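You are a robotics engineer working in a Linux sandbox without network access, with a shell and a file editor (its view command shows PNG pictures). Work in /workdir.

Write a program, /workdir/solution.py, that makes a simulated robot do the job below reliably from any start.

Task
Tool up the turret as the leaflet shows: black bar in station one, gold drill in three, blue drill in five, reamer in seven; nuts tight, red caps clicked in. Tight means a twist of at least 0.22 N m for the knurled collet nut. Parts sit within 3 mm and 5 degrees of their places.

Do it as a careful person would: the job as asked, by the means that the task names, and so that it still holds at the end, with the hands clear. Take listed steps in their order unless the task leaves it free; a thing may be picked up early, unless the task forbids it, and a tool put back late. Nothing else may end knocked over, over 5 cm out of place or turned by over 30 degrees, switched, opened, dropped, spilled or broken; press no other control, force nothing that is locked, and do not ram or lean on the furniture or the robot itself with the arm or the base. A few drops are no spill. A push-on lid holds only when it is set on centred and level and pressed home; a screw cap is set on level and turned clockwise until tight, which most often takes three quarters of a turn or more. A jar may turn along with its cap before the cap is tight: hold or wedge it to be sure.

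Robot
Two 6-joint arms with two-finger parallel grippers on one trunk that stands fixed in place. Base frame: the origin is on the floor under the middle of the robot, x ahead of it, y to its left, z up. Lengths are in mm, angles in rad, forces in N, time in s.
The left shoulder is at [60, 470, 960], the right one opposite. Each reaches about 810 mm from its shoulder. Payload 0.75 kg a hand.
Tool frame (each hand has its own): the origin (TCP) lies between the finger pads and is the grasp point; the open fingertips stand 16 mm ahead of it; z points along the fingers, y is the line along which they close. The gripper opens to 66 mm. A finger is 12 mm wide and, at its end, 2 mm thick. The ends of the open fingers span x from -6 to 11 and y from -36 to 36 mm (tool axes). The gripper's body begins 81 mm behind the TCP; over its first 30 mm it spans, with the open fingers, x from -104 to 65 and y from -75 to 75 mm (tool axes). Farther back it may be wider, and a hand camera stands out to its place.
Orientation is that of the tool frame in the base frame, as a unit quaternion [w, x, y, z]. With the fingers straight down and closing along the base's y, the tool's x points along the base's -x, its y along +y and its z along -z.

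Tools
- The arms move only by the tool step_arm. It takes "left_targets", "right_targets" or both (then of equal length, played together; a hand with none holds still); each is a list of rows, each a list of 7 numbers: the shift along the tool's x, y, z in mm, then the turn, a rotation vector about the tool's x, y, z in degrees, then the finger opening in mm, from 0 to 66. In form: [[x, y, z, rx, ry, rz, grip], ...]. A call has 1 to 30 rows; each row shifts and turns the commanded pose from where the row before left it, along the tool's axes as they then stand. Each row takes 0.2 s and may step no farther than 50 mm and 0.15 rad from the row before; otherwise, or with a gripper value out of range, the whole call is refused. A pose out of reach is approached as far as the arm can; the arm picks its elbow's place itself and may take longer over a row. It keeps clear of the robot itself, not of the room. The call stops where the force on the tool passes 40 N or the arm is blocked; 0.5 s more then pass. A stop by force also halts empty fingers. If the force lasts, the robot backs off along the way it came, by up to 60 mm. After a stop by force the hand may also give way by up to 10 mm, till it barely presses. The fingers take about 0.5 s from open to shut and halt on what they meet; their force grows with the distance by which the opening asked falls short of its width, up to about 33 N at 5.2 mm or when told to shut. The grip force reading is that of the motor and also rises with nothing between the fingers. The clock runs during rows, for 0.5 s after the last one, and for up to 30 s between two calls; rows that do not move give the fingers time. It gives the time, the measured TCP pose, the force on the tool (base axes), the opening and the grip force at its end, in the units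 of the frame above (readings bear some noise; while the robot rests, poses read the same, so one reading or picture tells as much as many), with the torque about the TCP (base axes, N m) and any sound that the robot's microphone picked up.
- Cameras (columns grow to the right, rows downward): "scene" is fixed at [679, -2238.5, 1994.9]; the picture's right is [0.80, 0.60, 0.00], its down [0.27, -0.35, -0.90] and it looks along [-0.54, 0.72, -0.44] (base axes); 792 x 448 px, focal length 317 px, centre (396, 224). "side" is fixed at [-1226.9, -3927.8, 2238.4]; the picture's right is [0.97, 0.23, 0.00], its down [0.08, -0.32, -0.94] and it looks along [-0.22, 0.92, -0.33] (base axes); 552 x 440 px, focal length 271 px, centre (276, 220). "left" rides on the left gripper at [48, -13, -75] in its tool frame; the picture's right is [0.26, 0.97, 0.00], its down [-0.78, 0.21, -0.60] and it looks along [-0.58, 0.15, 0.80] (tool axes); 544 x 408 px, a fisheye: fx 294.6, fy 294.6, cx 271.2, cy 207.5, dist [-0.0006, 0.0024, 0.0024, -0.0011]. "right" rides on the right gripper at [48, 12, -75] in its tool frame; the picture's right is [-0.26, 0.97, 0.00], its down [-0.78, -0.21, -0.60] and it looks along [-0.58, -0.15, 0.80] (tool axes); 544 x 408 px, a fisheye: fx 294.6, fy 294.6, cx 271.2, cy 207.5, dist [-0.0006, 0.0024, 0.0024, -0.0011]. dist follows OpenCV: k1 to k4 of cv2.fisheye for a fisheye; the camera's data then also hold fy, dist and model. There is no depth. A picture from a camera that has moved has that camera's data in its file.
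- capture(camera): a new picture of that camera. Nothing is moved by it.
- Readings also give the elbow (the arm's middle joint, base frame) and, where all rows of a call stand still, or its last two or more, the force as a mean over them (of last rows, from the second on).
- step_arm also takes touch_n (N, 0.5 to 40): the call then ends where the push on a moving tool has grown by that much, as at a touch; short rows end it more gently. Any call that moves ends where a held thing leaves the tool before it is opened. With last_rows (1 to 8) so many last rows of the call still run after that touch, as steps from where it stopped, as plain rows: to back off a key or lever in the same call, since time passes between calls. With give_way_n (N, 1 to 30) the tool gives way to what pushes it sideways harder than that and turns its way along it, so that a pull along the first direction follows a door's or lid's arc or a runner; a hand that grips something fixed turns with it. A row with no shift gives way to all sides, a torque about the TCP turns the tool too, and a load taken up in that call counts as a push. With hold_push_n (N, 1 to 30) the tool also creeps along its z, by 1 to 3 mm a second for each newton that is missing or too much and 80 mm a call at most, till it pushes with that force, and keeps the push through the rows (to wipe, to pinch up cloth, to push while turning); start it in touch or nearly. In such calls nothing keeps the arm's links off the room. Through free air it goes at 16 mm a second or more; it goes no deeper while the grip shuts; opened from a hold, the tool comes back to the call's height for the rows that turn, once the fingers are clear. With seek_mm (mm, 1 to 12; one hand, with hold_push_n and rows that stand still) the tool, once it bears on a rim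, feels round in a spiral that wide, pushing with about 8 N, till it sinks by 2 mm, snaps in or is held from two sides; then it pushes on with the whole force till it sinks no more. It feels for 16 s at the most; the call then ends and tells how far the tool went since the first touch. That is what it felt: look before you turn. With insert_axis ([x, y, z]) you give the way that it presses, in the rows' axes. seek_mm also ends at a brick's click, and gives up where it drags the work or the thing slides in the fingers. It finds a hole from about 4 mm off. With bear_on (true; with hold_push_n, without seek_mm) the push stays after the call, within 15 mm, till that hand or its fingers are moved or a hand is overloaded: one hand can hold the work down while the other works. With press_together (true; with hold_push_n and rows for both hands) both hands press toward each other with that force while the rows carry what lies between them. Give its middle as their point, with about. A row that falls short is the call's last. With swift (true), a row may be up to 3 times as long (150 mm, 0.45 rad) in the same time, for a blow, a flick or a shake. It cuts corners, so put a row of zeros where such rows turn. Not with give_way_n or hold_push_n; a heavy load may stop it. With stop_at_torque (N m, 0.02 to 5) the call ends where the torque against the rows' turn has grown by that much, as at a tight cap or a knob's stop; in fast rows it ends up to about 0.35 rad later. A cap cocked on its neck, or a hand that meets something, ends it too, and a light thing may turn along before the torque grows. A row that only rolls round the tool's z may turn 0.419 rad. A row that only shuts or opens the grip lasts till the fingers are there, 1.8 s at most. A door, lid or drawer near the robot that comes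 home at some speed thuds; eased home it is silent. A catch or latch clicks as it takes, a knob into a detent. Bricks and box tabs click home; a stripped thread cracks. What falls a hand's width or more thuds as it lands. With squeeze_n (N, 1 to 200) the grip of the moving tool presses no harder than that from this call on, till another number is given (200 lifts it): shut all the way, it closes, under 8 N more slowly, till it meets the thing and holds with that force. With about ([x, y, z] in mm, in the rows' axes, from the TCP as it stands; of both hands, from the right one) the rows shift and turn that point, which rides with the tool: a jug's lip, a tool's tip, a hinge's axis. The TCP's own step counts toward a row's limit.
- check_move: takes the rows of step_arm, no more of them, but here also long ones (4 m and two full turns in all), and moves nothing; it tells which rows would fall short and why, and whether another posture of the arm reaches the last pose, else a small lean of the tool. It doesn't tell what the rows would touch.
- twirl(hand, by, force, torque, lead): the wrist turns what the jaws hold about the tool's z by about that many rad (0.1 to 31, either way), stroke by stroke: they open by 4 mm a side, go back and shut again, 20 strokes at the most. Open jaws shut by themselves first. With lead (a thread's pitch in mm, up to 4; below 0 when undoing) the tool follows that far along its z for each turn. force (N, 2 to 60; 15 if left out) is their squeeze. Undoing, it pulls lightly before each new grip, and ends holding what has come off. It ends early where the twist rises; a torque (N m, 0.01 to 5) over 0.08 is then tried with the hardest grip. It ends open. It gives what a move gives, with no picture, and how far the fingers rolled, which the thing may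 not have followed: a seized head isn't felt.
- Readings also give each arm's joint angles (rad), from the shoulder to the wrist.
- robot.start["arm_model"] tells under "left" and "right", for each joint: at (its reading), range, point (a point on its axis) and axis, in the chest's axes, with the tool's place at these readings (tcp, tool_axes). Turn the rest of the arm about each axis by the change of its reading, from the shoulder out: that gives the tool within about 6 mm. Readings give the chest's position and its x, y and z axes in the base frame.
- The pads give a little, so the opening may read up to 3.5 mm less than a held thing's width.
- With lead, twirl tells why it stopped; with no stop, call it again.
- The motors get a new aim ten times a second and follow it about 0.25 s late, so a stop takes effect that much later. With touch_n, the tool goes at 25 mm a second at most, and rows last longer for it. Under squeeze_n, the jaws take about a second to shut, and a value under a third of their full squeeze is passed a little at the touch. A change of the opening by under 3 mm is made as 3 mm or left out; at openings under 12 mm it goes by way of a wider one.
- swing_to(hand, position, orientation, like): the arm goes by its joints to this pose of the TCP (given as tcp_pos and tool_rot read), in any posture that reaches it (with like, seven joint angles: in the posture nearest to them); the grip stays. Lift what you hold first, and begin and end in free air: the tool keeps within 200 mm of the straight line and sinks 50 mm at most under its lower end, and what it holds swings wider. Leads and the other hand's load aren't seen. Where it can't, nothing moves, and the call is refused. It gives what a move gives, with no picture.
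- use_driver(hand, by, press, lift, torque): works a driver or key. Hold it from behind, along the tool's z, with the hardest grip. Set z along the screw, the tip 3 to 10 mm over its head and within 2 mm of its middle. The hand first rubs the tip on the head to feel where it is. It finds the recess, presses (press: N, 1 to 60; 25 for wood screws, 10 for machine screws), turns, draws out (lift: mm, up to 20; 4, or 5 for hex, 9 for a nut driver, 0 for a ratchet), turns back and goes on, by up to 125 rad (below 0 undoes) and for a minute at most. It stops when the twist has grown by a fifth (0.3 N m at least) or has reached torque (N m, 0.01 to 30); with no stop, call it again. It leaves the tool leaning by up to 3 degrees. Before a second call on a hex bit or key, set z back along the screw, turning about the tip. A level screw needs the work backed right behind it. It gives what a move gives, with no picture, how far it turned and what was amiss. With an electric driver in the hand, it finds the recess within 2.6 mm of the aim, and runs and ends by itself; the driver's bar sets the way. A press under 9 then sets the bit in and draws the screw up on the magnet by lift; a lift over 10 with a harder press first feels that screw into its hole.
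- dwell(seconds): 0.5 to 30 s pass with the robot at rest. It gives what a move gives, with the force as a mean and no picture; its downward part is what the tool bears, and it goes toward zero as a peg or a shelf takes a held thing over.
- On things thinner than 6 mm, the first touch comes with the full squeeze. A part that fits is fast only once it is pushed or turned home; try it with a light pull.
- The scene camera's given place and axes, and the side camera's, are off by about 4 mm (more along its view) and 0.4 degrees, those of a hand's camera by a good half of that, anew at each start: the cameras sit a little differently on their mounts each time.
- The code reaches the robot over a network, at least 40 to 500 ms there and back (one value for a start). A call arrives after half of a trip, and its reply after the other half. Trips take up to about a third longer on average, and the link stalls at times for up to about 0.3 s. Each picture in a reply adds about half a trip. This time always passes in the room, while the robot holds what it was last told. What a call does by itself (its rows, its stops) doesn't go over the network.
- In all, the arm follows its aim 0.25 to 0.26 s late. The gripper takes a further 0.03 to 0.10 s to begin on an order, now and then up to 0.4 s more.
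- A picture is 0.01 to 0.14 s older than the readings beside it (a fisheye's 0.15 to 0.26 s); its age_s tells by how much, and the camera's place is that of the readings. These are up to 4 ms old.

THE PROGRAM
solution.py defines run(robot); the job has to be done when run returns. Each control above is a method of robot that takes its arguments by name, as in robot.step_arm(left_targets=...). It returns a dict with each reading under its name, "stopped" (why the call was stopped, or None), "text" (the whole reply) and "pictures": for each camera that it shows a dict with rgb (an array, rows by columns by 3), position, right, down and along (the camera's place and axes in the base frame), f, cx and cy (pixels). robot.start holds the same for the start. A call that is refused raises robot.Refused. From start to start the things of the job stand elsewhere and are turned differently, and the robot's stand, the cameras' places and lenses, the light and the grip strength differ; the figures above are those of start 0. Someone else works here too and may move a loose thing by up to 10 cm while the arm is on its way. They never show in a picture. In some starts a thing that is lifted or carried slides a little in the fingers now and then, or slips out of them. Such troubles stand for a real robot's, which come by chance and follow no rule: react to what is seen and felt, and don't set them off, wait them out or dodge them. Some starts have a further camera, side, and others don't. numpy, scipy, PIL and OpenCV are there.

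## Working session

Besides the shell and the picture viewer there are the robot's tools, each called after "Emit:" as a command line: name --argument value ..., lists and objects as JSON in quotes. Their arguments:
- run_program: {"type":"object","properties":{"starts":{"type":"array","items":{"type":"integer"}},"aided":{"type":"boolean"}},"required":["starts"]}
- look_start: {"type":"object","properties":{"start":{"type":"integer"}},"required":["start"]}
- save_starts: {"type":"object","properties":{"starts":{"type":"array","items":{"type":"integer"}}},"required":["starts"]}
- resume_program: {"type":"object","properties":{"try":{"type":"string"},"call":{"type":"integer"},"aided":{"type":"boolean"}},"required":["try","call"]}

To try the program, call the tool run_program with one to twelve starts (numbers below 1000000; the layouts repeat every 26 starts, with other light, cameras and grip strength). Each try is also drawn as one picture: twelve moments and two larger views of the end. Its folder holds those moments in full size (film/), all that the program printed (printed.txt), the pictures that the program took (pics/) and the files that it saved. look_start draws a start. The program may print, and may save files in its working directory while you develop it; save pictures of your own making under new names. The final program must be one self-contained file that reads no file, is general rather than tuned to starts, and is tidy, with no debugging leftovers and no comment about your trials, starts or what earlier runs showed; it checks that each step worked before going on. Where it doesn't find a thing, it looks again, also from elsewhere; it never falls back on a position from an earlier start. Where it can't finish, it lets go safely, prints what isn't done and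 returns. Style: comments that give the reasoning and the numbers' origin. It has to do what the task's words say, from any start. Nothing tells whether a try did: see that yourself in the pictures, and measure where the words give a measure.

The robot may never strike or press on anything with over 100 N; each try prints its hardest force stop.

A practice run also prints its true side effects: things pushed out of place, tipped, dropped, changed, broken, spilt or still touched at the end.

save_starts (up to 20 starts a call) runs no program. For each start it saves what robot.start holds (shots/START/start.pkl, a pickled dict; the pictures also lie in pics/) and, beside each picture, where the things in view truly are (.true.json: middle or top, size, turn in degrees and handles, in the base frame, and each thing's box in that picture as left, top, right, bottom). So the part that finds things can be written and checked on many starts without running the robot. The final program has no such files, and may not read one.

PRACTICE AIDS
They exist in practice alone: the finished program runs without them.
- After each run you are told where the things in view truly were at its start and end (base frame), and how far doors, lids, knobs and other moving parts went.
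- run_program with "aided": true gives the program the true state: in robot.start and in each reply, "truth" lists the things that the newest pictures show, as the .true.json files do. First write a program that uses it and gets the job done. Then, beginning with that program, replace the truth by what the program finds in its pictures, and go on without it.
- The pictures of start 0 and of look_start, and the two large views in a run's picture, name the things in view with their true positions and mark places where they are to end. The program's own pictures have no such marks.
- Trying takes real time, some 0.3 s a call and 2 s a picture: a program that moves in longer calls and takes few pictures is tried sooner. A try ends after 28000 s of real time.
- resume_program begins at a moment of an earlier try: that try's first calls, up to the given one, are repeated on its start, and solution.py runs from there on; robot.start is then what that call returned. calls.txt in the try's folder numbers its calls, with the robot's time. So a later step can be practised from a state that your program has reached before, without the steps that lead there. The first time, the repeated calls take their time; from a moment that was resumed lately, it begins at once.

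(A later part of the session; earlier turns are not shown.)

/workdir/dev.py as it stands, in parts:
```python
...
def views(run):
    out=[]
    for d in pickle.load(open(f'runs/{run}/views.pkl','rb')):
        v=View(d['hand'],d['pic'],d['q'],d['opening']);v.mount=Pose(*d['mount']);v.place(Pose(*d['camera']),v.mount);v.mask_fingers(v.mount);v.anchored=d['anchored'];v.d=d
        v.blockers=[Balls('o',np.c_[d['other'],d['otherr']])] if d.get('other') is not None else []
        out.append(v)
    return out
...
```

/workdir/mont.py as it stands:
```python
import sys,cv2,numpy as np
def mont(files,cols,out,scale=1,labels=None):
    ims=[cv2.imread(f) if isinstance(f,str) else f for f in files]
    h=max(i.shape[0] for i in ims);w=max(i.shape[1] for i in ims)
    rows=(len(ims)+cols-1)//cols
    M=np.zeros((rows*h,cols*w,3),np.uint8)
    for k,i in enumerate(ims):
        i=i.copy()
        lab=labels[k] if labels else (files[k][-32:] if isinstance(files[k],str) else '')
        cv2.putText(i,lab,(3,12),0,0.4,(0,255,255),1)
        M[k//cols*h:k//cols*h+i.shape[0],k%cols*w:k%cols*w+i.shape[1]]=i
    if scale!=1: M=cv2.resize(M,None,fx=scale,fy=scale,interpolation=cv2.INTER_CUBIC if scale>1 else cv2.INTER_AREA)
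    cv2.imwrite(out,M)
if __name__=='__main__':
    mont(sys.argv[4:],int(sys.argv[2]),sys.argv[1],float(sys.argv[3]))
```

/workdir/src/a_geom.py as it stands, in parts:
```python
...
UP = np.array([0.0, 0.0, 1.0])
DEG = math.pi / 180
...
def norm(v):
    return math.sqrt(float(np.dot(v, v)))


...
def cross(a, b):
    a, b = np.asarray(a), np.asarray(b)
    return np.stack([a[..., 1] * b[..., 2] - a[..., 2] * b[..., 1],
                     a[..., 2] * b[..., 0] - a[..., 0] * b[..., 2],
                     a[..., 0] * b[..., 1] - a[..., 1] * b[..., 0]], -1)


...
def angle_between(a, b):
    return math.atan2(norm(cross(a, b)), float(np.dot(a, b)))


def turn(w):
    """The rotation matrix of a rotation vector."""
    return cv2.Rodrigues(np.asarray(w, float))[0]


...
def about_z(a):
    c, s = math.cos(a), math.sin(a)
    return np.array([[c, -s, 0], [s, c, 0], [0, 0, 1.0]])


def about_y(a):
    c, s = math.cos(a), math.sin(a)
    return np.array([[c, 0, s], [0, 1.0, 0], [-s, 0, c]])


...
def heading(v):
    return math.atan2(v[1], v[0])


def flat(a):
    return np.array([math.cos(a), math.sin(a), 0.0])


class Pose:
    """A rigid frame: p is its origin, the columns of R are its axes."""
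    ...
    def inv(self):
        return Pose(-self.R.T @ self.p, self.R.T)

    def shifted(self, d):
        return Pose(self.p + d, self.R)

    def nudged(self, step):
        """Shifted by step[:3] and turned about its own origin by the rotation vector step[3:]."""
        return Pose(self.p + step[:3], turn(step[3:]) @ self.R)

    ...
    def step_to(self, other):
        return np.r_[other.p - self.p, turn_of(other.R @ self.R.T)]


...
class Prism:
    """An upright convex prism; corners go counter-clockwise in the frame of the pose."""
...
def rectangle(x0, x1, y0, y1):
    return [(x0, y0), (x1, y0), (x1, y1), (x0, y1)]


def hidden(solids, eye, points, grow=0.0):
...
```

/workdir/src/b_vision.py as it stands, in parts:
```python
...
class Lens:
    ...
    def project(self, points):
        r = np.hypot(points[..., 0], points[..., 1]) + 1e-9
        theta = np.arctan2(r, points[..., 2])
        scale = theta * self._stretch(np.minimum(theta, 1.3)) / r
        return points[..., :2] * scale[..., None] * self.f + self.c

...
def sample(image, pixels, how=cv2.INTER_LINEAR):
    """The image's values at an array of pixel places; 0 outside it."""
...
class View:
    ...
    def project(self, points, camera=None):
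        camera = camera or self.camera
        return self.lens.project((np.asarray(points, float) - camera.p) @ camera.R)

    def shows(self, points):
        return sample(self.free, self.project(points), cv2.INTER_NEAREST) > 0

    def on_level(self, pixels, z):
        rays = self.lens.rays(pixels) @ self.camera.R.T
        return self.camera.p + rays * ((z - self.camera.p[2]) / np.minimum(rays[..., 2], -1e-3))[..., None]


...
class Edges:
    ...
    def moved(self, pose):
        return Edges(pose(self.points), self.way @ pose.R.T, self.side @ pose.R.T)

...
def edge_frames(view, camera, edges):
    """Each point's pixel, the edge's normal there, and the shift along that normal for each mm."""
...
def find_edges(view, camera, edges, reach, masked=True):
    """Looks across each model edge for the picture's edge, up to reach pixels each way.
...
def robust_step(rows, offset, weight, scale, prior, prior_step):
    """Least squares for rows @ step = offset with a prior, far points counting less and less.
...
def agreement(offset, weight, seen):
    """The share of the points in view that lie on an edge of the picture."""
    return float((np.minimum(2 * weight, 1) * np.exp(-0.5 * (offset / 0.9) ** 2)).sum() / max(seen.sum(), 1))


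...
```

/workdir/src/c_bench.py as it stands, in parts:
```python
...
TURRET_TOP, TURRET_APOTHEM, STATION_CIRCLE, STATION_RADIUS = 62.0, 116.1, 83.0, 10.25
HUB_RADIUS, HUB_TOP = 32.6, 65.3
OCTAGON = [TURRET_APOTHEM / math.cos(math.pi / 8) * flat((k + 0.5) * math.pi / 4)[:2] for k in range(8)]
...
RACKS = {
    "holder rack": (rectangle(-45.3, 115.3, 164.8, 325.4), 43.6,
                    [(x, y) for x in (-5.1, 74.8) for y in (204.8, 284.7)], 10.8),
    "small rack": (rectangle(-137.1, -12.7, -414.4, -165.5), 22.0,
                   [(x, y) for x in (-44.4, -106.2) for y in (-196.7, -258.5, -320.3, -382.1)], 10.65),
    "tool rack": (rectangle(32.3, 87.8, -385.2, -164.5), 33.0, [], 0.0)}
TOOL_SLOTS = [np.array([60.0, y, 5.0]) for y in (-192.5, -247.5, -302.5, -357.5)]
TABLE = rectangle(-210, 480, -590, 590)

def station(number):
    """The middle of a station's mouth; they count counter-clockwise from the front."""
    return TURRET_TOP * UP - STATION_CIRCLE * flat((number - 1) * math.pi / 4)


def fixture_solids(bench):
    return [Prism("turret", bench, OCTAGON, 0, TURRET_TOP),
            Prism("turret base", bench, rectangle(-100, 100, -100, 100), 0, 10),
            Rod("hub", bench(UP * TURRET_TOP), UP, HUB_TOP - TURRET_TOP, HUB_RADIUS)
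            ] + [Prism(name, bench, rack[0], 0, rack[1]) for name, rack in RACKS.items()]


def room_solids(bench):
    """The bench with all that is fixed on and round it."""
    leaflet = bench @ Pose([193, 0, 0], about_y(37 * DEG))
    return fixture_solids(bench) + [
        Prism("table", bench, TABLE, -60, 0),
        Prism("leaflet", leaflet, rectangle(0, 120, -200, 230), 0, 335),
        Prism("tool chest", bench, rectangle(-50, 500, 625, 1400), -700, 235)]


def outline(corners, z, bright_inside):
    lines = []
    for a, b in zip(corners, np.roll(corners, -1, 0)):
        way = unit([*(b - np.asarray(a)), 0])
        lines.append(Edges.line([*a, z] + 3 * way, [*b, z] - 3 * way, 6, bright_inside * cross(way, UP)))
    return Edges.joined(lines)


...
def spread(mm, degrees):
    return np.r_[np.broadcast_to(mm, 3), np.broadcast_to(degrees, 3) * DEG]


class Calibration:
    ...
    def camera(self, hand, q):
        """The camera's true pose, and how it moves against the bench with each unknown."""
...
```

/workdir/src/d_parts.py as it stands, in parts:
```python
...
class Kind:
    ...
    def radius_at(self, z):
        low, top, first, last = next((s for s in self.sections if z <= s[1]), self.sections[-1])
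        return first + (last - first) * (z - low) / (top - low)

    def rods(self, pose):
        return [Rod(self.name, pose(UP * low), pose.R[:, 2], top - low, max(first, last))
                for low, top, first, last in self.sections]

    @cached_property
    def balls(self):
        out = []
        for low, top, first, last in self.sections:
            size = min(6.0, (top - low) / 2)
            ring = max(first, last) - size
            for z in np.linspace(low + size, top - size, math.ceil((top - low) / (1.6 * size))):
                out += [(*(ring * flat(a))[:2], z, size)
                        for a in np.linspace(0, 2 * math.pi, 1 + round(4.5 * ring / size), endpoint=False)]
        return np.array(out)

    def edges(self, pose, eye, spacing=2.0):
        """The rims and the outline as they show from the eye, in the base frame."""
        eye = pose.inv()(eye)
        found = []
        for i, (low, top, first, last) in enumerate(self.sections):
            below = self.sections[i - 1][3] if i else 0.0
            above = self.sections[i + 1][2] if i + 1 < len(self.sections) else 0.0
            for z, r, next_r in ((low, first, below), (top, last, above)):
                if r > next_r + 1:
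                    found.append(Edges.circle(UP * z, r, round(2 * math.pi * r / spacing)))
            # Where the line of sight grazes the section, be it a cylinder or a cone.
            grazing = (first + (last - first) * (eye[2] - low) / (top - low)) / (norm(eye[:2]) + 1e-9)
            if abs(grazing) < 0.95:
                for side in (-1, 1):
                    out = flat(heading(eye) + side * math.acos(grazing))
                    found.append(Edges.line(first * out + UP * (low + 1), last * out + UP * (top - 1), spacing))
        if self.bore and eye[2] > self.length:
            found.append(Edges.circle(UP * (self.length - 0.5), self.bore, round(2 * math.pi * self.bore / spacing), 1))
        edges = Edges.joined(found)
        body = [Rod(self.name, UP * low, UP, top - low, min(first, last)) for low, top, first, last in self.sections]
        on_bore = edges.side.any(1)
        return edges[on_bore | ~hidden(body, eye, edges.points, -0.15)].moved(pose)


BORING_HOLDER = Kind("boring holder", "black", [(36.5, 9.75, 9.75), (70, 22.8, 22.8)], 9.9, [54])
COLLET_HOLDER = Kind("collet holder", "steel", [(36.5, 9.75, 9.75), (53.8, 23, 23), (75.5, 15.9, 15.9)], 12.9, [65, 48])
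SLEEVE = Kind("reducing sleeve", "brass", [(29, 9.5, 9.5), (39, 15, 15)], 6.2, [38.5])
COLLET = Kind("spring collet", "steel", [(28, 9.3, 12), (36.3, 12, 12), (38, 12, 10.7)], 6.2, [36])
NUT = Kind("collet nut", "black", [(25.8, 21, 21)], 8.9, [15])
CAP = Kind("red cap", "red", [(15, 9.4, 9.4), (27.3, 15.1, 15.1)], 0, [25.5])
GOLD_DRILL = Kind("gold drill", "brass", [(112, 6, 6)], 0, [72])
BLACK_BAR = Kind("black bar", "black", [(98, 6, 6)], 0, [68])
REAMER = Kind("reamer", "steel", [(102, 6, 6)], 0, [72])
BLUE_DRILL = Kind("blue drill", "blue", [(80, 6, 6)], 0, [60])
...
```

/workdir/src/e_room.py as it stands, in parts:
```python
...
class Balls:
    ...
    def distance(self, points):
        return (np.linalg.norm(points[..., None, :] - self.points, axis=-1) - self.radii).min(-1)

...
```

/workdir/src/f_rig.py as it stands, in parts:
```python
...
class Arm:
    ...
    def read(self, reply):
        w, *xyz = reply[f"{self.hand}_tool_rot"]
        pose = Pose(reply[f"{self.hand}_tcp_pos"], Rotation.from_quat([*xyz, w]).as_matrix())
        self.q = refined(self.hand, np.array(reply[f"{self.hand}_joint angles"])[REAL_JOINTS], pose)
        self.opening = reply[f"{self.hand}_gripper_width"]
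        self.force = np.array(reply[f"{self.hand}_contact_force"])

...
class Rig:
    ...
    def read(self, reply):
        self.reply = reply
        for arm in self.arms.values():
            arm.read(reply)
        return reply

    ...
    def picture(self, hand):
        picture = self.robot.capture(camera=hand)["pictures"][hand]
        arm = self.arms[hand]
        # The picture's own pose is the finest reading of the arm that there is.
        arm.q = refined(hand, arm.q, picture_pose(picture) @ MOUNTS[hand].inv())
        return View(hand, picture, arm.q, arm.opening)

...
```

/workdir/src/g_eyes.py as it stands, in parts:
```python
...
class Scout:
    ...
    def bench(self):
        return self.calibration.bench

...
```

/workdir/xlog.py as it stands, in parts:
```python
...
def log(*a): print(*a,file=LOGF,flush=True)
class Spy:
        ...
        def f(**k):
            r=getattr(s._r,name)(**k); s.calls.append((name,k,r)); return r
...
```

View /workdir/v/a.png

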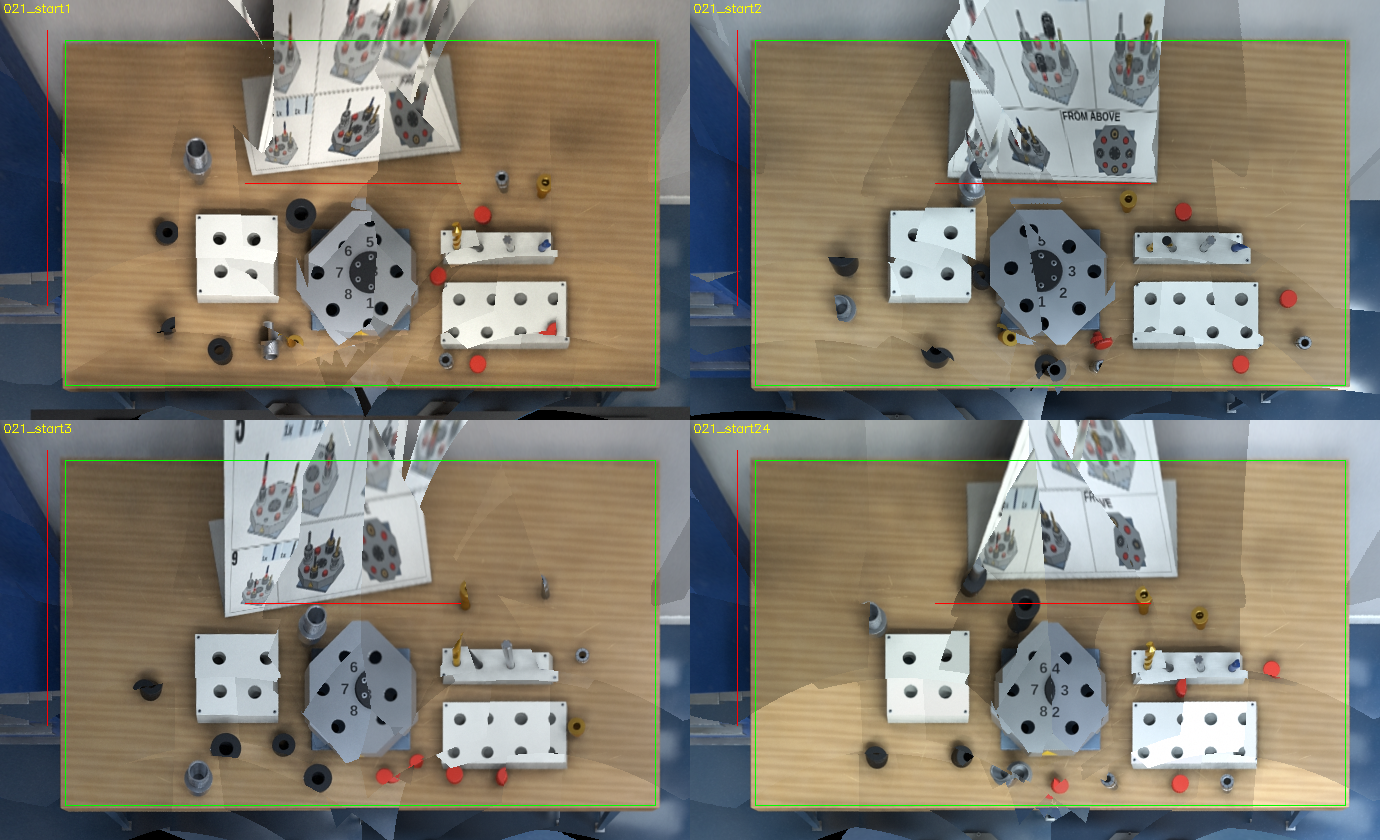

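```bash
cd /workdir && cat >> dev.py <<'E'
KN={'boring holder':BORING_HOLDER,'collet holder':COLLET_HOLDER,'reducing sleeve':SLEEVE,'spring collet':COLLET,'knurled collet nut':NUT,'blanking cap':CAP,'twist drill':GOLD_DRILL,'boring bar':BLACK_BAR,'reamer':REAMER,'short spot drill':BLUE_DRILL}
def truth_of(V):
    T={(t['name'],tuple(t['centre'])):t for v in V for t in v.d['truth'] or []}
    d=[t for t in T.values() if t['name']=='twist drill'][0]['centre']
    O=np.array([round((d[0]-60)/5)*5,round((d[1]+192.5)/10)*10,740.])
    return [dict(t,c=np.array(t['centre'])-O,kind=KN.get(t['name']),foot=t['foot_top_z'][0]-740) for t in T.values()]
E
cat > t15.py <<'E'
from dev import *
B=Pose(np.zeros(3));D={}
rng=np.random.default_rng(0)
for run in sys.argv[1:]:
    V=views(run);T=truth_of(V);fx=room_solids(B)[:6]
    parts=[(t['kind'],Pose([*t['c'][:2],t['foot']])) for t in T if t['kind'] and t['tilt']<2]
    rods=[r for k,p in parts for r in k.rods(p)]
    for v in V[-18:]:
        L=np.log(cv2.GaussianBlur(v.rgb.astype(np.float32),(0,0),1.0)+6);F=np.dstack([L[...,0]-L[...,1],L[...,1]-L[...,2],L[...,1]])
        P=np.c_[rng.uniform(-205,190,6000),rng.uniform(-585,585,6000),np.zeros(6000)]
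        P=P[v.shows(P)];P=P[~hidden(fx+rods+v.blockers,v.camera.p,P+.5*UP,4)]
        if len(P)<100: continue
        w=sample(F,v.project(P));ref=np.median(w,0);D.setdefault('wood',[]).append(w-ref);D.setdefault('ref',[]).append(ref[None])
        for name,(c,top,holes,r) in RACKS.items():
            c=np.array(c);P=np.c_[rng.uniform(c.min(0)+5,c.max(0)-5,(200,2)),np.full(200,top)]
            P=P[v.shows(P)];P=P[~hidden(rods+v.blockers,v.camera.p,P+.5*UP,4)];D.setdefault('rack',[]).append(sample(F,v.project(P))-ref)
        P=np.c_[rng.uniform(-80,80,(200,2)),np.full(200,62)];P=P[v.shows(P)];D.setdefault('turret',[]).append(sample(F,v.project(P))-ref)
        for k,p in parts:
            z=rng.uniform(2,k.length-2,60);a=rng.uniform(0,7,60);r=np.array([k.radius_at(h) for h in z])*np.sqrt(rng.uniform(0,1,60))*.75
            P=p(np.c_[r*np.cos(a),r*np.sin(a),z]);P=P[v.shows(P)]
            P=P[~hidden(fx+[r for k2,p2 in parts if p2 is not p for r in k2.rods(p2)]+v.blockers,v.camera.p,P,1)]
            D.setdefault(k.name,[]).append(sample(F,v.project(P))-ref)
for k,x in D.items():
    x=np.vstack(x);print('%-16s'%k,len(x),*[np.percentile(x[:,i],[1,10,50,90,99]) for i in range(3)])
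E
python3 t15.py 021_start1 021_start2 021_start3 021_start24
```

```text
wood             61587 [-0.04 -0.02  0.    0.02  0.03] [-0.1  -0.03  0.    0.02  0.04] [-0.56 -0.2   0.    0.12  0.24]
ref              72 [0.11 0.12 0.14 0.21 0.22] [0.23 0.24 0.26 0.34 0.35] [4.62 4.73 4.89 5.08 5.26]
rack             12397 [-0.22 -0.22 -0.2  -0.16 -0.12] [-0.31 -0.3  -0.28 -0.25 -0.23] [-0.44  0.29  0.48  0.63  0.73]
turret           4498 [-0.37 -0.26 -0.24 -0.22 -0.21] [-0.49 -0.37 -0.35 -0.33 -0.32] [-2.16 -0.81  0.08  0.33  0.6 ]
boring holder    1522 [-0.31 -0.26 -0.2  -0.07 -0.02] [-0.43 -0.38 -0.32 -0.16 -0.06] [-2.8  -1.52 -1.14 -0.69 -0.36]
reducing sleeve  2883 [-0.03  0.04  0.18  0.24  0.27] [0.19 0.43 0.69 0.93 1.04] [-1.49 -0.72 -0.48 -0.09  0.16]
spring collet    2166 [-0.28 -0.24 -0.1  -0.03 -0.  ] [-0.38 -0.35 -0.18 -0.04  0.02] [-1.77 -0.71 -0.38 -0.02  0.25]
collet holder    2368 [-0.28 -0.25 -0.2  -0.05 -0.01] [-0.41 -0.37 -0.31 -0.11 -0.04] [-1.02 -0.66 -0.25  0.29  0.55]
gold drill       1005 [-0.08 -0.    0.07  0.13  0.19] [0.03 0.27 0.64 0.87 1.06] [-0.53 -0.41 -0.18  0.06  0.52]
black bar        1160 [-0.27 -0.24 -0.2  -0.05  0.03] [-0.37 -0.33 -0.29 -0.06  0.28] [-1.26 -1.15 -0.94 -0.42 -0.1 ]
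collet nut       2036 [-0.29 -0.26 -0.22 -0.09  0.  ] [-0.46 -0.38 -0.35 -0.19 -0.04] [-2.78 -1.98 -1.11 -0.83 -0.41]
red cap          3601 [0.35 0.7  0.92 1.   1.04] [-0.24 -0.19 -0.12 -0.05  0.05] [-1.76 -1.24 -0.74 -0.55 -0.15]
reamer           1319 [-0.23 -0.22 -0.19 -0.14 -0.1 ] [-0.35 -0.31 -0.28 -0.24 -0.18] [-0.31 -0.18 -0.01  0.16  0.26]
blue drill       1081 [-0.62 -0.6  -0.48 -0.31 -0.16] [-0.84 -0.82 -0.73 -0.57 -0.4 ] [-0.86 -0.7  -0.54 -0.27 -0.03]
```

```bash
cd /workdir && git() { :; }; mv src/g_eyes.py src/h_eyes.py && python3 - <<'E'
s=open('src/c_bench.py').read()
s=s.replace('TABLE = rectangle(-210, 480, -590, 590)','''TABLE = rectangle(-215, 480, -595, 595)
LEAFLET_WIDTH, LEAFLET_DEPTH, LEAFLET_HEIGHT = 420.0, 193.0, 265.0''')
a=s.index('def room_solids');b=s.index('def outline')
s=s[:a]+'''def room_solids(bench, leaflet):
    """The bench with all that stands on and round it; leaflet is the middle of its front edge."""
    half, slope = LEAFLET_WIDTH / 2, math.hypot(LEAFLET_DEPTH, LEAFLET_HEIGHT)
    sheet = bench @ leaflet @ Pose(np.zeros(3), about_y(math.atan2(LEAFLET_DEPTH, LEAFLET_HEIGHT)))
    return fixture_solids(bench) + [
        Prism("leaflet", sheet, rectangle(-2, 30, -half, half), 0, slope),
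        Prism("leaflet base", bench @ leaflet, rectangle(0, LEAFLET_DEPTH, -half, half), 0, 4),
        Prism("table", bench, TABLE, -60, 0),
        Prism("tool chest", bench, rectangle(-50, 500, 625, 1400), -700, 235)]


'''+s[b:]
open('src/c_bench.py','w').write(s)
E
cat > src/g_find.py <<'E'


# ------------------------------------------------------------------------------ finding things
def colour_ratios(view):
    """For each pixel the logarithms of red over green, of green over blue, and of green."""
    red, green, blue = np.moveaxis(np.log(cv2.GaussianBlur(np.float32(view.rgb), (0, 0), 1.0) + 6), 2, 0)
    return np.dstack([red - green, green - blue, green])


def has_colour(colour, ratios):
    """Sorts colour ratios, taken against those of the bench's wood, by the parts' materials."""
    redder, yellower, lighter = np.moveaxis(ratios, -1, 0)
    grey = (redder < -0.06) & (yellower < -0.1) & (yellower > -0.55)
    return {"red": redder > 0.45, "brass": (redder < 0.45) & (yellower > 0.22), "blue": yellower < -0.55,
            "black": grey & (lighter < -0.6),
            # Steel also mirrors the wood, so only about half of it looks grey.
            "steel": grey & (lighter > -0.85)}[colour]


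class Backdrop:
    """What a view should show if the bench were bare, and where it shows something else."""

    def __init__(self, view, bench, solids):
        self.ratios = colour_ratios(view)
        pixels = np.stack(np.meshgrid(np.arange(0.0, view.lens.width, 2), np.arange(0.0, view.lens.height, 2)), -1)
        ratios, free = self.ratios[::2, ::2], view.free[::2, ::2] > 0
        self.evidence = np.zeros(free.shape, np.float32)  # 1: something else, -1: bare, 0: cannot tell
        self.wood = None
        stations = [station(n)[:2] for n in range(1, 9)]
        tops = [(TABLE, 0.0, [], 0), (OCTAGON, TURRET_TOP, stations, STATION_RADIUS)] + list(RACKS.values())
        for corners, top, holes, radius in tops:
            points = view.on_level(pixels, bench.p[2] + top)
            on = free & (Prism("top", bench, corners, -99, 99).distance(points) < -3)
            local = bench.inv()(points[on])[:, :2]
            plain = ~hidden(solids + view.blockers, view.camera.p, points[on] + 3 * UP, 2.0)
            for hole in holes:
                plain &= np.linalg.norm(local - hole, axis=1) > radius + 3
            if corners is OCTAGON:
                plain &= np.linalg.norm(local, axis=1) > HUB_RADIUS + 4
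            on[on] = plain
            if on.sum() < 300:
                continue
            usual = np.median(ratios[on], 0)
            off = ratios[on] - usual
            # Shadows keep the colour to within 0.05 and darken by 0.6 at most.
            self.evidence[on] = np.where((np.hypot(off[:, 0], off[:, 1]) > 0.12) | (off[:, 2] < -0.75), 1, -1)
            if corners is TABLE:
                self.wood = usual


@lru_cache(maxsize=40)
def edge_field(view):
    """Each pixel's edge strength (0 to 1) and direction, as a vector of twice its angle."""
    dx, dy = (cv2.Sobel(view.image, cv2.CV_32F, *order, scale=1 / 8) for order in ((1, 0), (0, 1)))
    xx, yy, xy = (dx * dx).mean(2), (dy * dy).mean(2), (dx * dy).mean(2)
    weight = np.clip((np.sqrt(xx + yy) - 2) / 5, 0, 1) / (xx + yy + 1e-6) * view.free
    return cv2.GaussianBlur(np.dstack([(xx - yy) * weight, 2 * xy * weight]), (0, 0), 1.3)


def ground_grid(xs, ys):
    return np.stack([*np.meshgrid(xs, ys, indexing="ij"), np.zeros((len(xs), len(ys)))], -1)


def find_leaflet(views, bench):
    """The leaflet's place on the bench: the rectangle of its size where no view shows wood."""
    size = 2.0
    xs, ys = np.arange(90, 480, size), np.arange(-460, 460, size)
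    grid = bench(ground_grid(xs, ys))
    wood = np.zeros(grid.shape[:2], np.float32)
    for view in views:
        wood += (sample(view.backdrop.evidence, view.project(grid) / 2, cv2.INTER_NEAREST) < 0) & ~hidden(
            fixture_solids(bench), view.camera.p, grid + UP)
    wood = np.minimum(wood, 1)
    rim = outline(rectangle(0, LEAFLET_DEPTH, -LEAFLET_WIDTH / 2, LEAFLET_WIDTH / 2), 0, 1)
    rim = rim[rim.points[:, 0] < 0.6 * LEAFLET_DEPTH]
    places = ground_grid(np.arange(130, 300, size), np.arange(-180, 180, size)).reshape(-1, 3)
    best = None
    for angle in np.arange(-20, 20.1, 1.0) * DEG:
        turned = rim.moved(Pose(np.zeros(3), about_z(angle)))
        merit = 0
        for step in (-9, -3, 3, 9):
            cells = ((places[:, None] + turned.points + step * turned.side)[..., :2] - [xs[0], ys[0]]) / size
            merit = merit + np.sign(step) * sample(wood, cells[..., ::-1]).mean(1)
        if best is None or merit.max() > best[0]:
            best = merit.max(), Pose(places[merit.argmax()], about_z(angle))
    return best[1]


def level_under(points, bench):
    """The height over the table of the fixture, if any, that lies under each point."""
    level = np.zeros(points.shape[:-1])
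    for solid in fixture_solids(bench):
        if isinstance(solid, Prism):
            over = solid.distance(points * [1, 1, 0] + UP * (bench.p[2] + 1)) < 0
            level[over] = np.maximum(level[over], solid.high)
    return level


def find_spots(views, bench, solids):
    """The places over the bench at which the views agree that something stands, best first."""
    size = 4.0
    grid = bench(ground_grid(np.arange(-210, 400, size), np.arange(-590, 590, size)))
    grid[..., 2] += level_under(grid, bench)
    heights = np.array([5.0, 18.0, 34.0, 60.0])
    cells = grid + UP * heights[:, None, None, None]
    total, count = np.zeros((2,) + cells.shape[:-1], np.float32)
    for view in views:
        evidence = sample(view.backdrop.evidence, view.project(cells) / 2, cv2.INTER_NEAREST)
        told = evidence != 0
        evidence[told] *= ~hidden(solids, view.camera.p, cells[told])
        total += evidence
        count += np.abs(evidence)
    merit = np.array([cv2.GaussianBlur(layer, (0, 0), 5 / size) for layer in np.maximum(total / (count + 1), 0)])
    spots = []
    while merit.max() > 0.1 and len(spots) < 45:
        spots.append(cells[np.unravel_index(merit.argmax(), merit.shape)])
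        merit[:, np.linalg.norm((grid - spots[-1])[..., :2], axis=-1) < 24] = 0
    return spots


def views_of(point, views, solids, most=5):
    """The views that show the point and its surroundings best."""
    cloud = point + 20 * np.array([(0, 0, 0), (1, 0, 0), (-1, 0, 0), (0, 1, 0), (0, -1, 0), (0, 0, 1)])
    rated = []
    for view in views:
        share = (view.shows(cloud) & ~hidden(solids + view.blockers, view.camera.p, cloud + 3 * UP)).mean()
        if share > 0.4:
            rated.append((share ** 2 / norm(point - view.camera.p), view))
    return [view for _, view in sorted(rated, key=lambda pair: -pair[0])[:most]]


def part_edges(kind, pose, view, solids, spacing):
    edges = kind.edges(pose, view.camera.p, spacing)
    edges = edges[view.shows(edges.points)]
    return edges[~hidden(solids + view.blockers, view.camera.p, edges.points + 0.7 * UP, -0.3)]


class Fit:
    """A part's pose as fitted to the edges in some views, and how well it suits them."""

    def __init__(self, kind, pose, doubt, views, solids, reaches=(5, 3, 2), start=None):
        """pose and doubt are what is known beforehand: the spread of the middle's place and of the turn."""
        self.kind, self.views = kind, views
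        middle = Pose(UP * kind.length / 2)
        expected, fitted, prior = pose @ middle, (start or pose) @ middle, np.linalg.inv(doubt)
        for reach in reaches:
            found, rows = [], []
            for view in views:
                edges = part_edges(kind, fitted @ middle.inv(), view, solids, 2.0)
                offset, weight, gain, seen = find_edges(view, view.camera, edges, reach)
                found.append((offset, weight, seen))
                rows.append(np.hstack([gain, cross(edges.points - fitted.p, gain)]))
            (offset, weight, seen), rows = (np.concatenate(column) for column in zip(*found)), np.vstack(rows)
            step, self.information, _ = robust_step(rows, offset, weight, 0.4 * reach, prior, fitted.step_to(expected))
            fitted = fitted.nudged(step)
        self.pose, self.middle = fitted @ middle.inv(), fitted.p
        self.count = int(seen.sum())
        # A few points in view agree with anything, so they count as so many misses more.
        self.agrees = agreement(offset - rows @ step, weight, seen) * self.count / (self.count + 12)
        self.solids = solids

    @cached_property
    def coloured(self):
        """From 0 to 1: whether the part's place has the part's colour."""
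        core, found = self.pose(self.kind.core), []
        for view in self.views:
            shown = core[view.shows(core) & ~hidden(self.solids + view.blockers, view.camera.p, core, -0.5)]
            found.append(has_colour(self.kind.colour, sample(view.backdrop.ratios, view.project(shown)) - view.backdrop.wood))
        found = np.concatenate(found)
        return min(1.0, found.sum() / (len(found) + 2) / (0.45 if self.kind.colour == "steel" else 0.75))

    @property
    def merit(self):
        return self.agrees * self.coloured


@lru_cache(maxsize=None)
def all_directions(count=130):
    """Directions spread evenly over the sphere, some 18 degrees apart."""
    z = np.linspace(-1, 1, count)
    return [math.sqrt(1 - h * h) * flat(2.39996 * k) + h * UP for k, h in enumerate(z)]


def search_part(kind, spot, directions, views, solids, bench, tries):
    """Tries the part near the spot with its axis in these directions; returns the best fits."""
    steps = np.arange(-21, 22, 3.0)
    support = float(level_under(spot[None], bench)[0])
    rated = []
    for axis in directions:
        # Upright it may stand in a hole; otherwise it rests on the table or on a fixture.
        levels = np.arange(support, -2, -3.5) if axis[2] == 1 else sorted({0.0, support})
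        shifts = (ground_grid(steps, steps).reshape(-1, 1, 3) + np.outer(levels, UP)).reshape(-1, 3)
        pose = kind.resting(axis, np.r_[spot[:2], bench.p[2]])
        middle, merit, count = pose(UP * kind.length / 2), 0, 12
        for view in views:
            edges = kind.edges(pose, view.camera.p, 5.0)
            edges = edges[~hidden(solids, view.camera.p, edges.points + UP * (support + 1))]
            pixels, normal, _ = edge_frames(view, view.camera, edges)
            # Over so small a range the whole outline just slides across the picture.
            slide = view.project(middle + shifts) - view.project(middle)
            field = sample(edge_field(view), pixels + slide[:, None], cv2.INTER_NEAREST)
            merit = merit + field[..., 0] @ (normal[:, 0] ** 2 - normal[:, 1] ** 2) + field[..., 1] @ (2 * normal.prod(1))
            count += len(edges)
        rated.append((merit.max() / count, pose.shifted(shifts[merit.argmax()])))
    doubt = np.diag(spread(4, 10) ** 2)
    return [Fit(kind, pose, doubt, views, solids, (4, 3, 2, 2)) for _, pose in sorted(rated, key=lambda pair: -pair[0])[:tries]]
E
python3 - <<'E'
s=open('/workdir/src/d_parts.py').read()
s=s.replace('''    def edges(self, pose, eye''','''    @cached_property
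    def core(self):
        """Points that lie inside the outline from any side."""
        return np.array([UP * z + 0.55 * self.radius_at(z) * flat(1.7 * k)
                         for k, z in enumerate(np.linspace(3, self.length - 3, 40))])

    def resting(self, axis, place):
        """The pose with this axis that has the middle over the place and the lowest point on its level."""
        R = about_z(heading(axis)) @ about_y(angle_between(UP, axis))
        lowest = min(z * R[2, 2] - r * abs(R[2, 0]) for low, top, first, last in self.sections
                     for z, r in ((low, first), (top, last)))
        return Pose(place - R[:, 2] * [1, 1, 0] * self.length / 2 - UP * lowest, R)

    def edges(self, pose, eye''')
open('/workdir/src/d_parts.py','w').write(s)
E
cat > t16.py <<'E'
from dev import *
B=Pose(np.zeros(3))
for run in sys.argv[1:]:
    V=views(run);T=truth_of(V);t0=time.time()
    for v in V: v.backdrop=Backdrop(v,B,fixture_solids(B))
    lf=find_leaflet(V,B);t=[t for t in T if t['name']=='leaflet'][0]
    print(run,'leaflet',lf([96.5,0,0])-t['c'],heading(lf.R[:,0])/DEG-90-t['yaw'],time.time()-t0)
    sol=room_solids(B,lf)
    for v in V: v.backdrop=Backdrop(v,B,sol)
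    w=np.median([v.backdrop.wood for v in V if v.backdrop.wood is not None],0)
    for v in V:
        if v.backdrop.wood is None: v.backdrop.wood=w
    S=find_spots(V,B,sol);print(len(S),time.time()-t0)
    for s in S:
        t=min(T,key=lambda t:norm((t['c']-s)[:2]));d=norm((t['c']-s)[:2]);vs=views_of(s,V,sol)
        F=sorted([f for k in (BORING_HOLDER,COLLET_HOLDER,SLEEVE,COLLET,NUT,CAP) for f in search_part(k,s,[UP],vs,sol,B,1)],key=lambda f:-f.merit) if vs else []
        print('%-16s %-14s t%3d d%3d'%(s.astype(int),t['name'][-14:],t['tilt'],d),len(vs),' | '.join('%s %.2f %.2f e%.1f t%d'%(f.kind.name[-8:],f.agrees,f.coloured,norm(f.middle-t['c']),angle_between(f.pose.R[:,2],UP)/DEG) for f in F[:2]))
    print(time.time()-t0)
E
python3 t16.py 021_start1 021_start24
```

```text
021_start1 leaflet [   3.78   -1.24 -133.  ] 0.0 17.40005922317505
45 23.495355129241943
[194 318  60]    collet holder  t  0 d  5 5 t holder 0.65 1.00 e0.6 t2 | g collet 0.36 1.00 e18.1 t0
[106 122  60]    boring holder  t  0 d  7 5 g holder 0.83 1.00 e0.4 t1 | llet nut 0.26 1.00 e15.2 t6
[ 122 -250   18] blanking cap   t  0 d  0 5 red cap 0.76 1.00 e2.1 t0 | llet nut 0.25 0.08 e7.4 t2
[ 94 394  18]    led collet nut t  0 d  4 5 llet nut 0.73 1.00 e1.1 t1 | g holder 0.19 0.98 e28.4 t1
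[ 174 -362   34] educing sleeve t  0 d  1 5 g sleeve 0.79 1.00 e0.9 t0 | g collet 0.52 0.02 e0.6 t1
[ 182 -286   34] spring collet  t  0 d  1 5 g collet 0.68 1.00 e1.8 t1 | t holder 0.19 0.83 e18.8 t3
[-126  182   34] collet holder  t 90 d  2 5 g collet 0.33 1.00 e11.9 t1 | t holder 0.25 1.00 e25.5 t0
[   2 -154   18] blanking cap   t  0 d  3 5 red cap 0.81 1.00 e0.8 t3 | t holder 0.21 0.10 e30.5 t0
[-126  138   34] educing sleeve t  0 d  1 5 g sleeve 0.79 1.00 e0.6 t0 | t holder 0.20 0.14 e27.2 t1
[-150  274    5] led collet nut t  0 d  3 5 llet nut 0.77 1.00 e0.8 t0 | g holder 0.20 0.89 e27.6 t1
[218 330  34]    collet holder  t  0 d 21 5 t holder 0.65 1.00 e0.6 t2 | g collet 0.36 1.00 e47.4 t7
[126 138  34]    boring holder  t  0 d 19 5 g holder 0.83 1.00 e0.5 t1 | llet nut 0.23 1.00 e25.8 t0
[-102  390   34] boring holder  t  0 d 10 5 g holder 0.76 1.00 e0.5 t0 | llet nut 0.21 0.53 e32.0 t14
[-174 -234   18] blanking cap   t  0 d  0 5 red cap 0.82 1.00 e0.9 t3 | t holder 0.22 0.11 e25.5 t1
[-150  182   34] collet holder  t 90 d 26 5 g collet 0.42 1.00 e27.6 t2 | t holder 0.26 1.00 e26.6 t0
[-170 -178   34] spring collet  t  0 d  1 5 g collet 0.72 1.00 e0.8 t1 | t holder 0.29 0.73 e25.9 t2
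[102 146  60]    boring holder  t  0 d 18 5 g holder 0.83 1.00 e0.5 t1 | llet nut 0.27 1.00 e15.2 t6
[-118  370   60] boring holder  t  0 d 16 4 g holder 0.81 0.98 e0.7 t1 | llet nut 0.31 0.58 e26.1 t15
[-98 186  18]    collet holder  t 90 d 26 5 g collet 0.26 1.00 e21.2 t1 | t holder 0.16 0.85 e23.2 t0
[ 78 374  34]    led collet nut t  0 d 21 5 llet nut 0.76 1.00 e0.9 t2 | g holder 0.18 0.41 e47.6 t1
[  62 -358   51] ort spot drill t  0 d  2 5 g collet 0.29 0.95 e8.0 t4 | t holder 0.26 1.00 e20.9 t10
[130 114   5]    boring holder  t  0 d 25 5 g holder 0.83 1.00 e0.4 t1 | llet nut 0.25 1.00 e15.7 t5
[-102 -382   40] blanking cap   t  0 d  3 5 red cap 0.78 1.00 e1.6 t1 | t holder 0.22 0.34 e20.3 t7
[-126  394   60] boring holder  t  0 d 18 4 g holder 0.76 0.98 e0.4 t1 | llet nut 0.34 0.42 e27.8 t5
[  62 -194   38] twist drill    t  0 d  2 5 g collet 0.31 1.00 e48.7 t8 | t holder 0.22 1.00 e28.1 t1
[ 82 130  60]    boring holder  t  0 d 27 5 g holder 0.83 1.00 e0.4 t1 | t holder 0.23 0.49 e4.0 t5
[170 310  60]    collet holder  t  0 d 31 5 t holder 0.40 1.00 e5.2 t2 | g collet 0.30 0.89 e21.5 t7
[-150  298   18] led collet nut t  0 d 21 5 llet nut 0.77 1.00 e0.8 t0 | g holder 0.20 0.13 e41.6 t6
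[  98 -246   34] blanking cap   t  0 d 24 5 red cap 0.76 1.00 e2.1 t0 | llet nut 0.26 0.08 e7.6 t3
[-110  162    5] collet holder  t 90 d 26 5 g sleeve 0.77 1.00 e45.7 t0 | t holder 0.22 0.27 e45.5 t3
[ 290 -194   60] spring collet  t  0 d141 5 g collet 0.31 1.00 e129.2 t21 | t holder 0.17 1.00 e149.7 t6
[118 398   5]    led collet nut t  0 d 27 5 llet nut 0.73 1.00 e1.0 t1 | g collet 0.25 0.08 e9.2 t3
[-142  158   60] educing sleeve t  0 d 26 5 g sleeve 0.79 1.00 e0.6 t0 | t holder 0.26 1.00 e49.7 t2
[234 214  60]    collet holder  t  0 d112 5 t holder 0.26 1.00 e127.6 t13 | g collet 0.21 1.00 e119.4 t13
[ 266 -182   60] spring collet  t  0 d133 5 g collet 0.27 1.00 e128.5 t21 | t holder 0.18 1.00 e149.0 t6
[  62 -250   67] boring bar     t  0 d  3 5 g collet 0.24 1.00 e16.4 t2 | t holder 0.19 1.00 e21.0 t3
[ 374 -190   34] leaflet        t  0 d214 4 g collet 0.44 1.00 e235.8 t16 | t holder 0.16 1.00 e235.2 t9
[ -22 -150   34] blanking cap   t  0 d 21 5 red cap 0.79 1.00 e1.2 t4 | t holder 0.24 0.20 e29.3 t5
[210 194  60]    boring holder  t  0 d120 5 t holder 0.30 1.00 e127.7 t3 | g collet 0.15 1.00 e138.6 t2
[234 350  34]    collet holder  t  0 d 45 5 g collet 0.37 1.00 e47.6 t8 | t holder 0.26 1.00 e28.0 t4
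[-154  214   60] collet holder  t 90 d 42 5 g collet 0.37 1.00 e30.0 t7 | t holder 0.27 0.79 e37.7 t4
[ 242 -178   34] spring collet  t  0 d123 5 t holder 0.17 1.00 e146.1 t8 | g collet 0.17 1.00 e152.4 t7
[126 170   5]    boring holder  t  0 d 44 5 llet nut 0.23 1.00 e38.6 t13 | g holder 0.18 0.92 e36.3 t6
[ 146 -258    5] blanking cap   t  0 d 25 5 red cap 0.76 1.00 e2.1 t0 | llet nut 0.27 0.07 e7.2 t7
[-170 -210    5] blanking cap   t  0 d 24 5 red cap 0.82 1.00 e0.9 t3 | t holder 0.29 0.66 e44.1 t2
34.65058517456055
021_start24 leaflet [   3.49   -0.32 -133.  ] 0.0 18.047687292099
45 23.652794361114502
[126  74  60]    boring holder  t  0 d 11 5 g holder 0.78 1.00 e0.8 t1 | llet nut 0.34 0.98 e13.9 t2
[134 342  60]    collet holder  t  0 d  3 5 t holder 0.67 1.00 e0.8 t0 | g collet 0.26 1.00 e25.4 t6
[222 166   5]    boring holder  t152 d 14 5 t holder 0.27 1.00 e4.7 t5 | llet nut 0.26 1.00 e34.3 t8
[ 178 -186   34] educing sleeve t  0 d  3 5 g sleeve 0.81 1.00 e0.7 t1 | t holder 0.28 0.39 e19.3 t0
[150  74  34]    boring holder  t  0 d 13 5 g holder 0.79 1.00 e1.0 t0 | llet nut 0.33 1.00 e13.5 t2
[ 154 -302   34] educing sleeve t  0 d  3 5 g sleeve 0.77 1.00 e0.4 t0 | g collet 0.50 0.21 e0.6 t0
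[  58 -442   18] blanking cap   t  0 d  1 5 red cap 0.76 1.00 e1.7 t1 | g holder 0.19 0.00 e22.5 t2
[  14 -262    5] blanking cap   t  0 d  2 5 red cap 0.81 1.00 e1.0 t3 | t holder 0.23 0.36 e26.2 t5
[-170  -10   18] blanking cap   t  0 d  1 5 red cap 0.78 1.00 e0.3 t5 | t holder 0.14 0.17 e29.0 t1
[198 158  34]    boring holder  t152 d 12 5 g holder 0.34 0.79 e11.0 t3 | llet nut 0.23 1.00 e31.0 t1
[-154   62   60] collet holder  t  0 d  7 5 t holder 0.75 1.00 e0.3 t0 | g collet 0.29 0.92 e23.1 t11
[-114  178    5] led collet nut t  0 d  0 5 llet nut 0.73 1.00 e1.0 t1 | g holder 0.21 0.99 e24.7 t0
[-110  346    5] led collet nut t  0 d  6 5 llet nut 0.75 1.00 e0.4 t1 | g holder 0.17 0.93 e25.6 t1
[-170 -254   18] blanking cap   t  0 d  4 5 red cap 0.80 1.00 e1.0 t3 | t holder 0.23 0.14 e25.7 t1
[194 134  60]    boring holder  t152 d 28 5 g collet 0.27 0.98 e21.4 t14 | t holder 0.28 0.75 e21.2 t8
[-170 -126   34] spring collet  t  0 d  1 5 g collet 0.77 1.00 e0.9 t1 | t holder 0.22 0.35 e27.0 t3
[-154   86   60] collet holder  t  0 d 17 5 t holder 0.74 1.00 e0.3 t0 | g collet 0.30 1.00 e31.6 t5
[154 358  34]    collet holder  t  0 d 23 5 t holder 0.67 1.00 e0.8 t0 | g collet 0.20 1.00 e54.0 t4
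[110 334  60]    collet holder  t  0 d 26 5 t holder 0.67 1.00 e0.9 t0 | g collet 0.36 1.00 e43.7 t9
[246 174  18]    boring holder  t152 d 39 5 llet nut 0.39 1.00 e25.6 t16 | g collet 0.27 0.65 e31.2 t5
[102  86  18]    boring holder  t  0 d 36 5 g holder 0.25 0.93 e20.9 t8 | g collet 0.29 0.36 e27.3 t18
[  58 -358   67] ort spot drill t  0 d  2 5 g collet 0.24 1.00 e24.5 t7 | t holder 0.20 1.00 e13.6 t4
[174  82  34]    boring holder  t  0 d 37 5 llet nut 0.22 1.00 e46.8 t3 | g holder 0.22 1.00 e13.7 t1
[-178 -354   34] spring collet  t  0 d  1 2 g collet 0.64 1.00 e1.0 t2 | t holder 0.17 0.41 e30.3 t4
[166  54   5]    boring holder  t  0 d 37 5 g holder 0.79 1.00 e0.9 t1 | llet nut 0.32 1.00 e13.0 t2
[226 142   5]    boring holder  t152 d 22 5 llet nut 0.25 1.00 e34.2 t10 | g collet 0.25 1.00 e25.4 t3
[-134  346   18] led collet nut t  0 d 18 5 llet nut 0.75 1.00 e0.4 t1 | g holder 0.15 0.38 e36.8 t2
[138  98  60]    boring holder  t  0 d 21 5 g holder 0.79 1.00 e1.0 t0 | llet nut 0.33 1.00 e13.6 t1
[  62 -194   38] twist drill    t  0 d  2 5 g collet 0.24 1.00 e47.5 t16 | t holder 0.24 1.00 e29.1 t5
[  78 -458    5] blanking cap   t  0 d 25 5 red cap 0.76 1.00 e1.7 t1 | g holder 0.18 0.00 e24.5 t3
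[142  50   5]    boring holder  t  0 d 27 5 llet nut 0.32 1.00 e14.2 t4 | g holder 0.20 1.00 e11.2 t0
[-110  370    5] led collet nut t  0 d 23 5 llet nut 0.75 1.00 e0.4 t1 | g holder 0.17 0.90 e25.0 t4
[186 110  60]    boring holder  t152 d 53 5 t holder 0.27 1.00 e45.0 t0 | g holder 0.19 0.24 e63.1 t5
[  14 -238   34] blanking cap   t  0 d 22 5 red cap 0.84 1.00 e1.5 t1 | t holder 0.18 1.00 e48.6 t0
[ 202 -194   18] educing sleeve t  0 d 22 5 g sleeve 0.81 1.00 e0.7 t1 | t holder 0.29 1.00 e44.1 t3
[ 262 -242   60] educing sleeve t  0 d 98 5 g collet 0.19 1.00 e94.9 t9 | t holder 0.12 1.00 e99.5 t8
[130 366  60]    collet holder  t  0 d 21 5 t holder 0.66 1.00 e0.7 t0 | g collet 0.31 1.00 e25.3 t6
[-90 182   5]    led collet nut t  0 d 24 5 llet nut 0.77 1.00 e0.5 t1 | g holder 0.14 0.86 e22.6 t2
[-130   66   60] collet holder  t  0 d 22 5 t holder 0.77 1.00 e0.3 t0 | g collet 0.28 0.66 e39.0 t2
[  18 -214   34] blanking cap   t  0 d 46 5 t holder 0.21 1.00 e67.6 t3 | g collet 0.15 1.00 e53.9 t4
[  58 -246   67] boring bar     t  0 d  2 5 g collet 0.19 1.00 e16.5 t3 | t holder 0.18 1.00 e32.7 t6
[-114  202   18] led collet nut t  0 d 24 5 llet nut 0.73 1.00 e1.0 t1 | g holder 0.20 0.98 e24.9 t3
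[  58 -302   93] reamer         t  0 d  2 5 t holder 0.23 1.00 e23.0 t5 | g collet 0.21 1.00 e22.8 t1
[106  58  67]    boring holder  t  0 d 36 5 g holder 0.78 1.00 e0.7 t0 | llet nut 0.34 1.00 e33.6 t1
[134  22   5]    boring holder  t  0 d 55 2 g collet 0.29 0.47 e38.6 t4 | t holder 0.19 0.70 e55.5 t7
34.65233278274536
```

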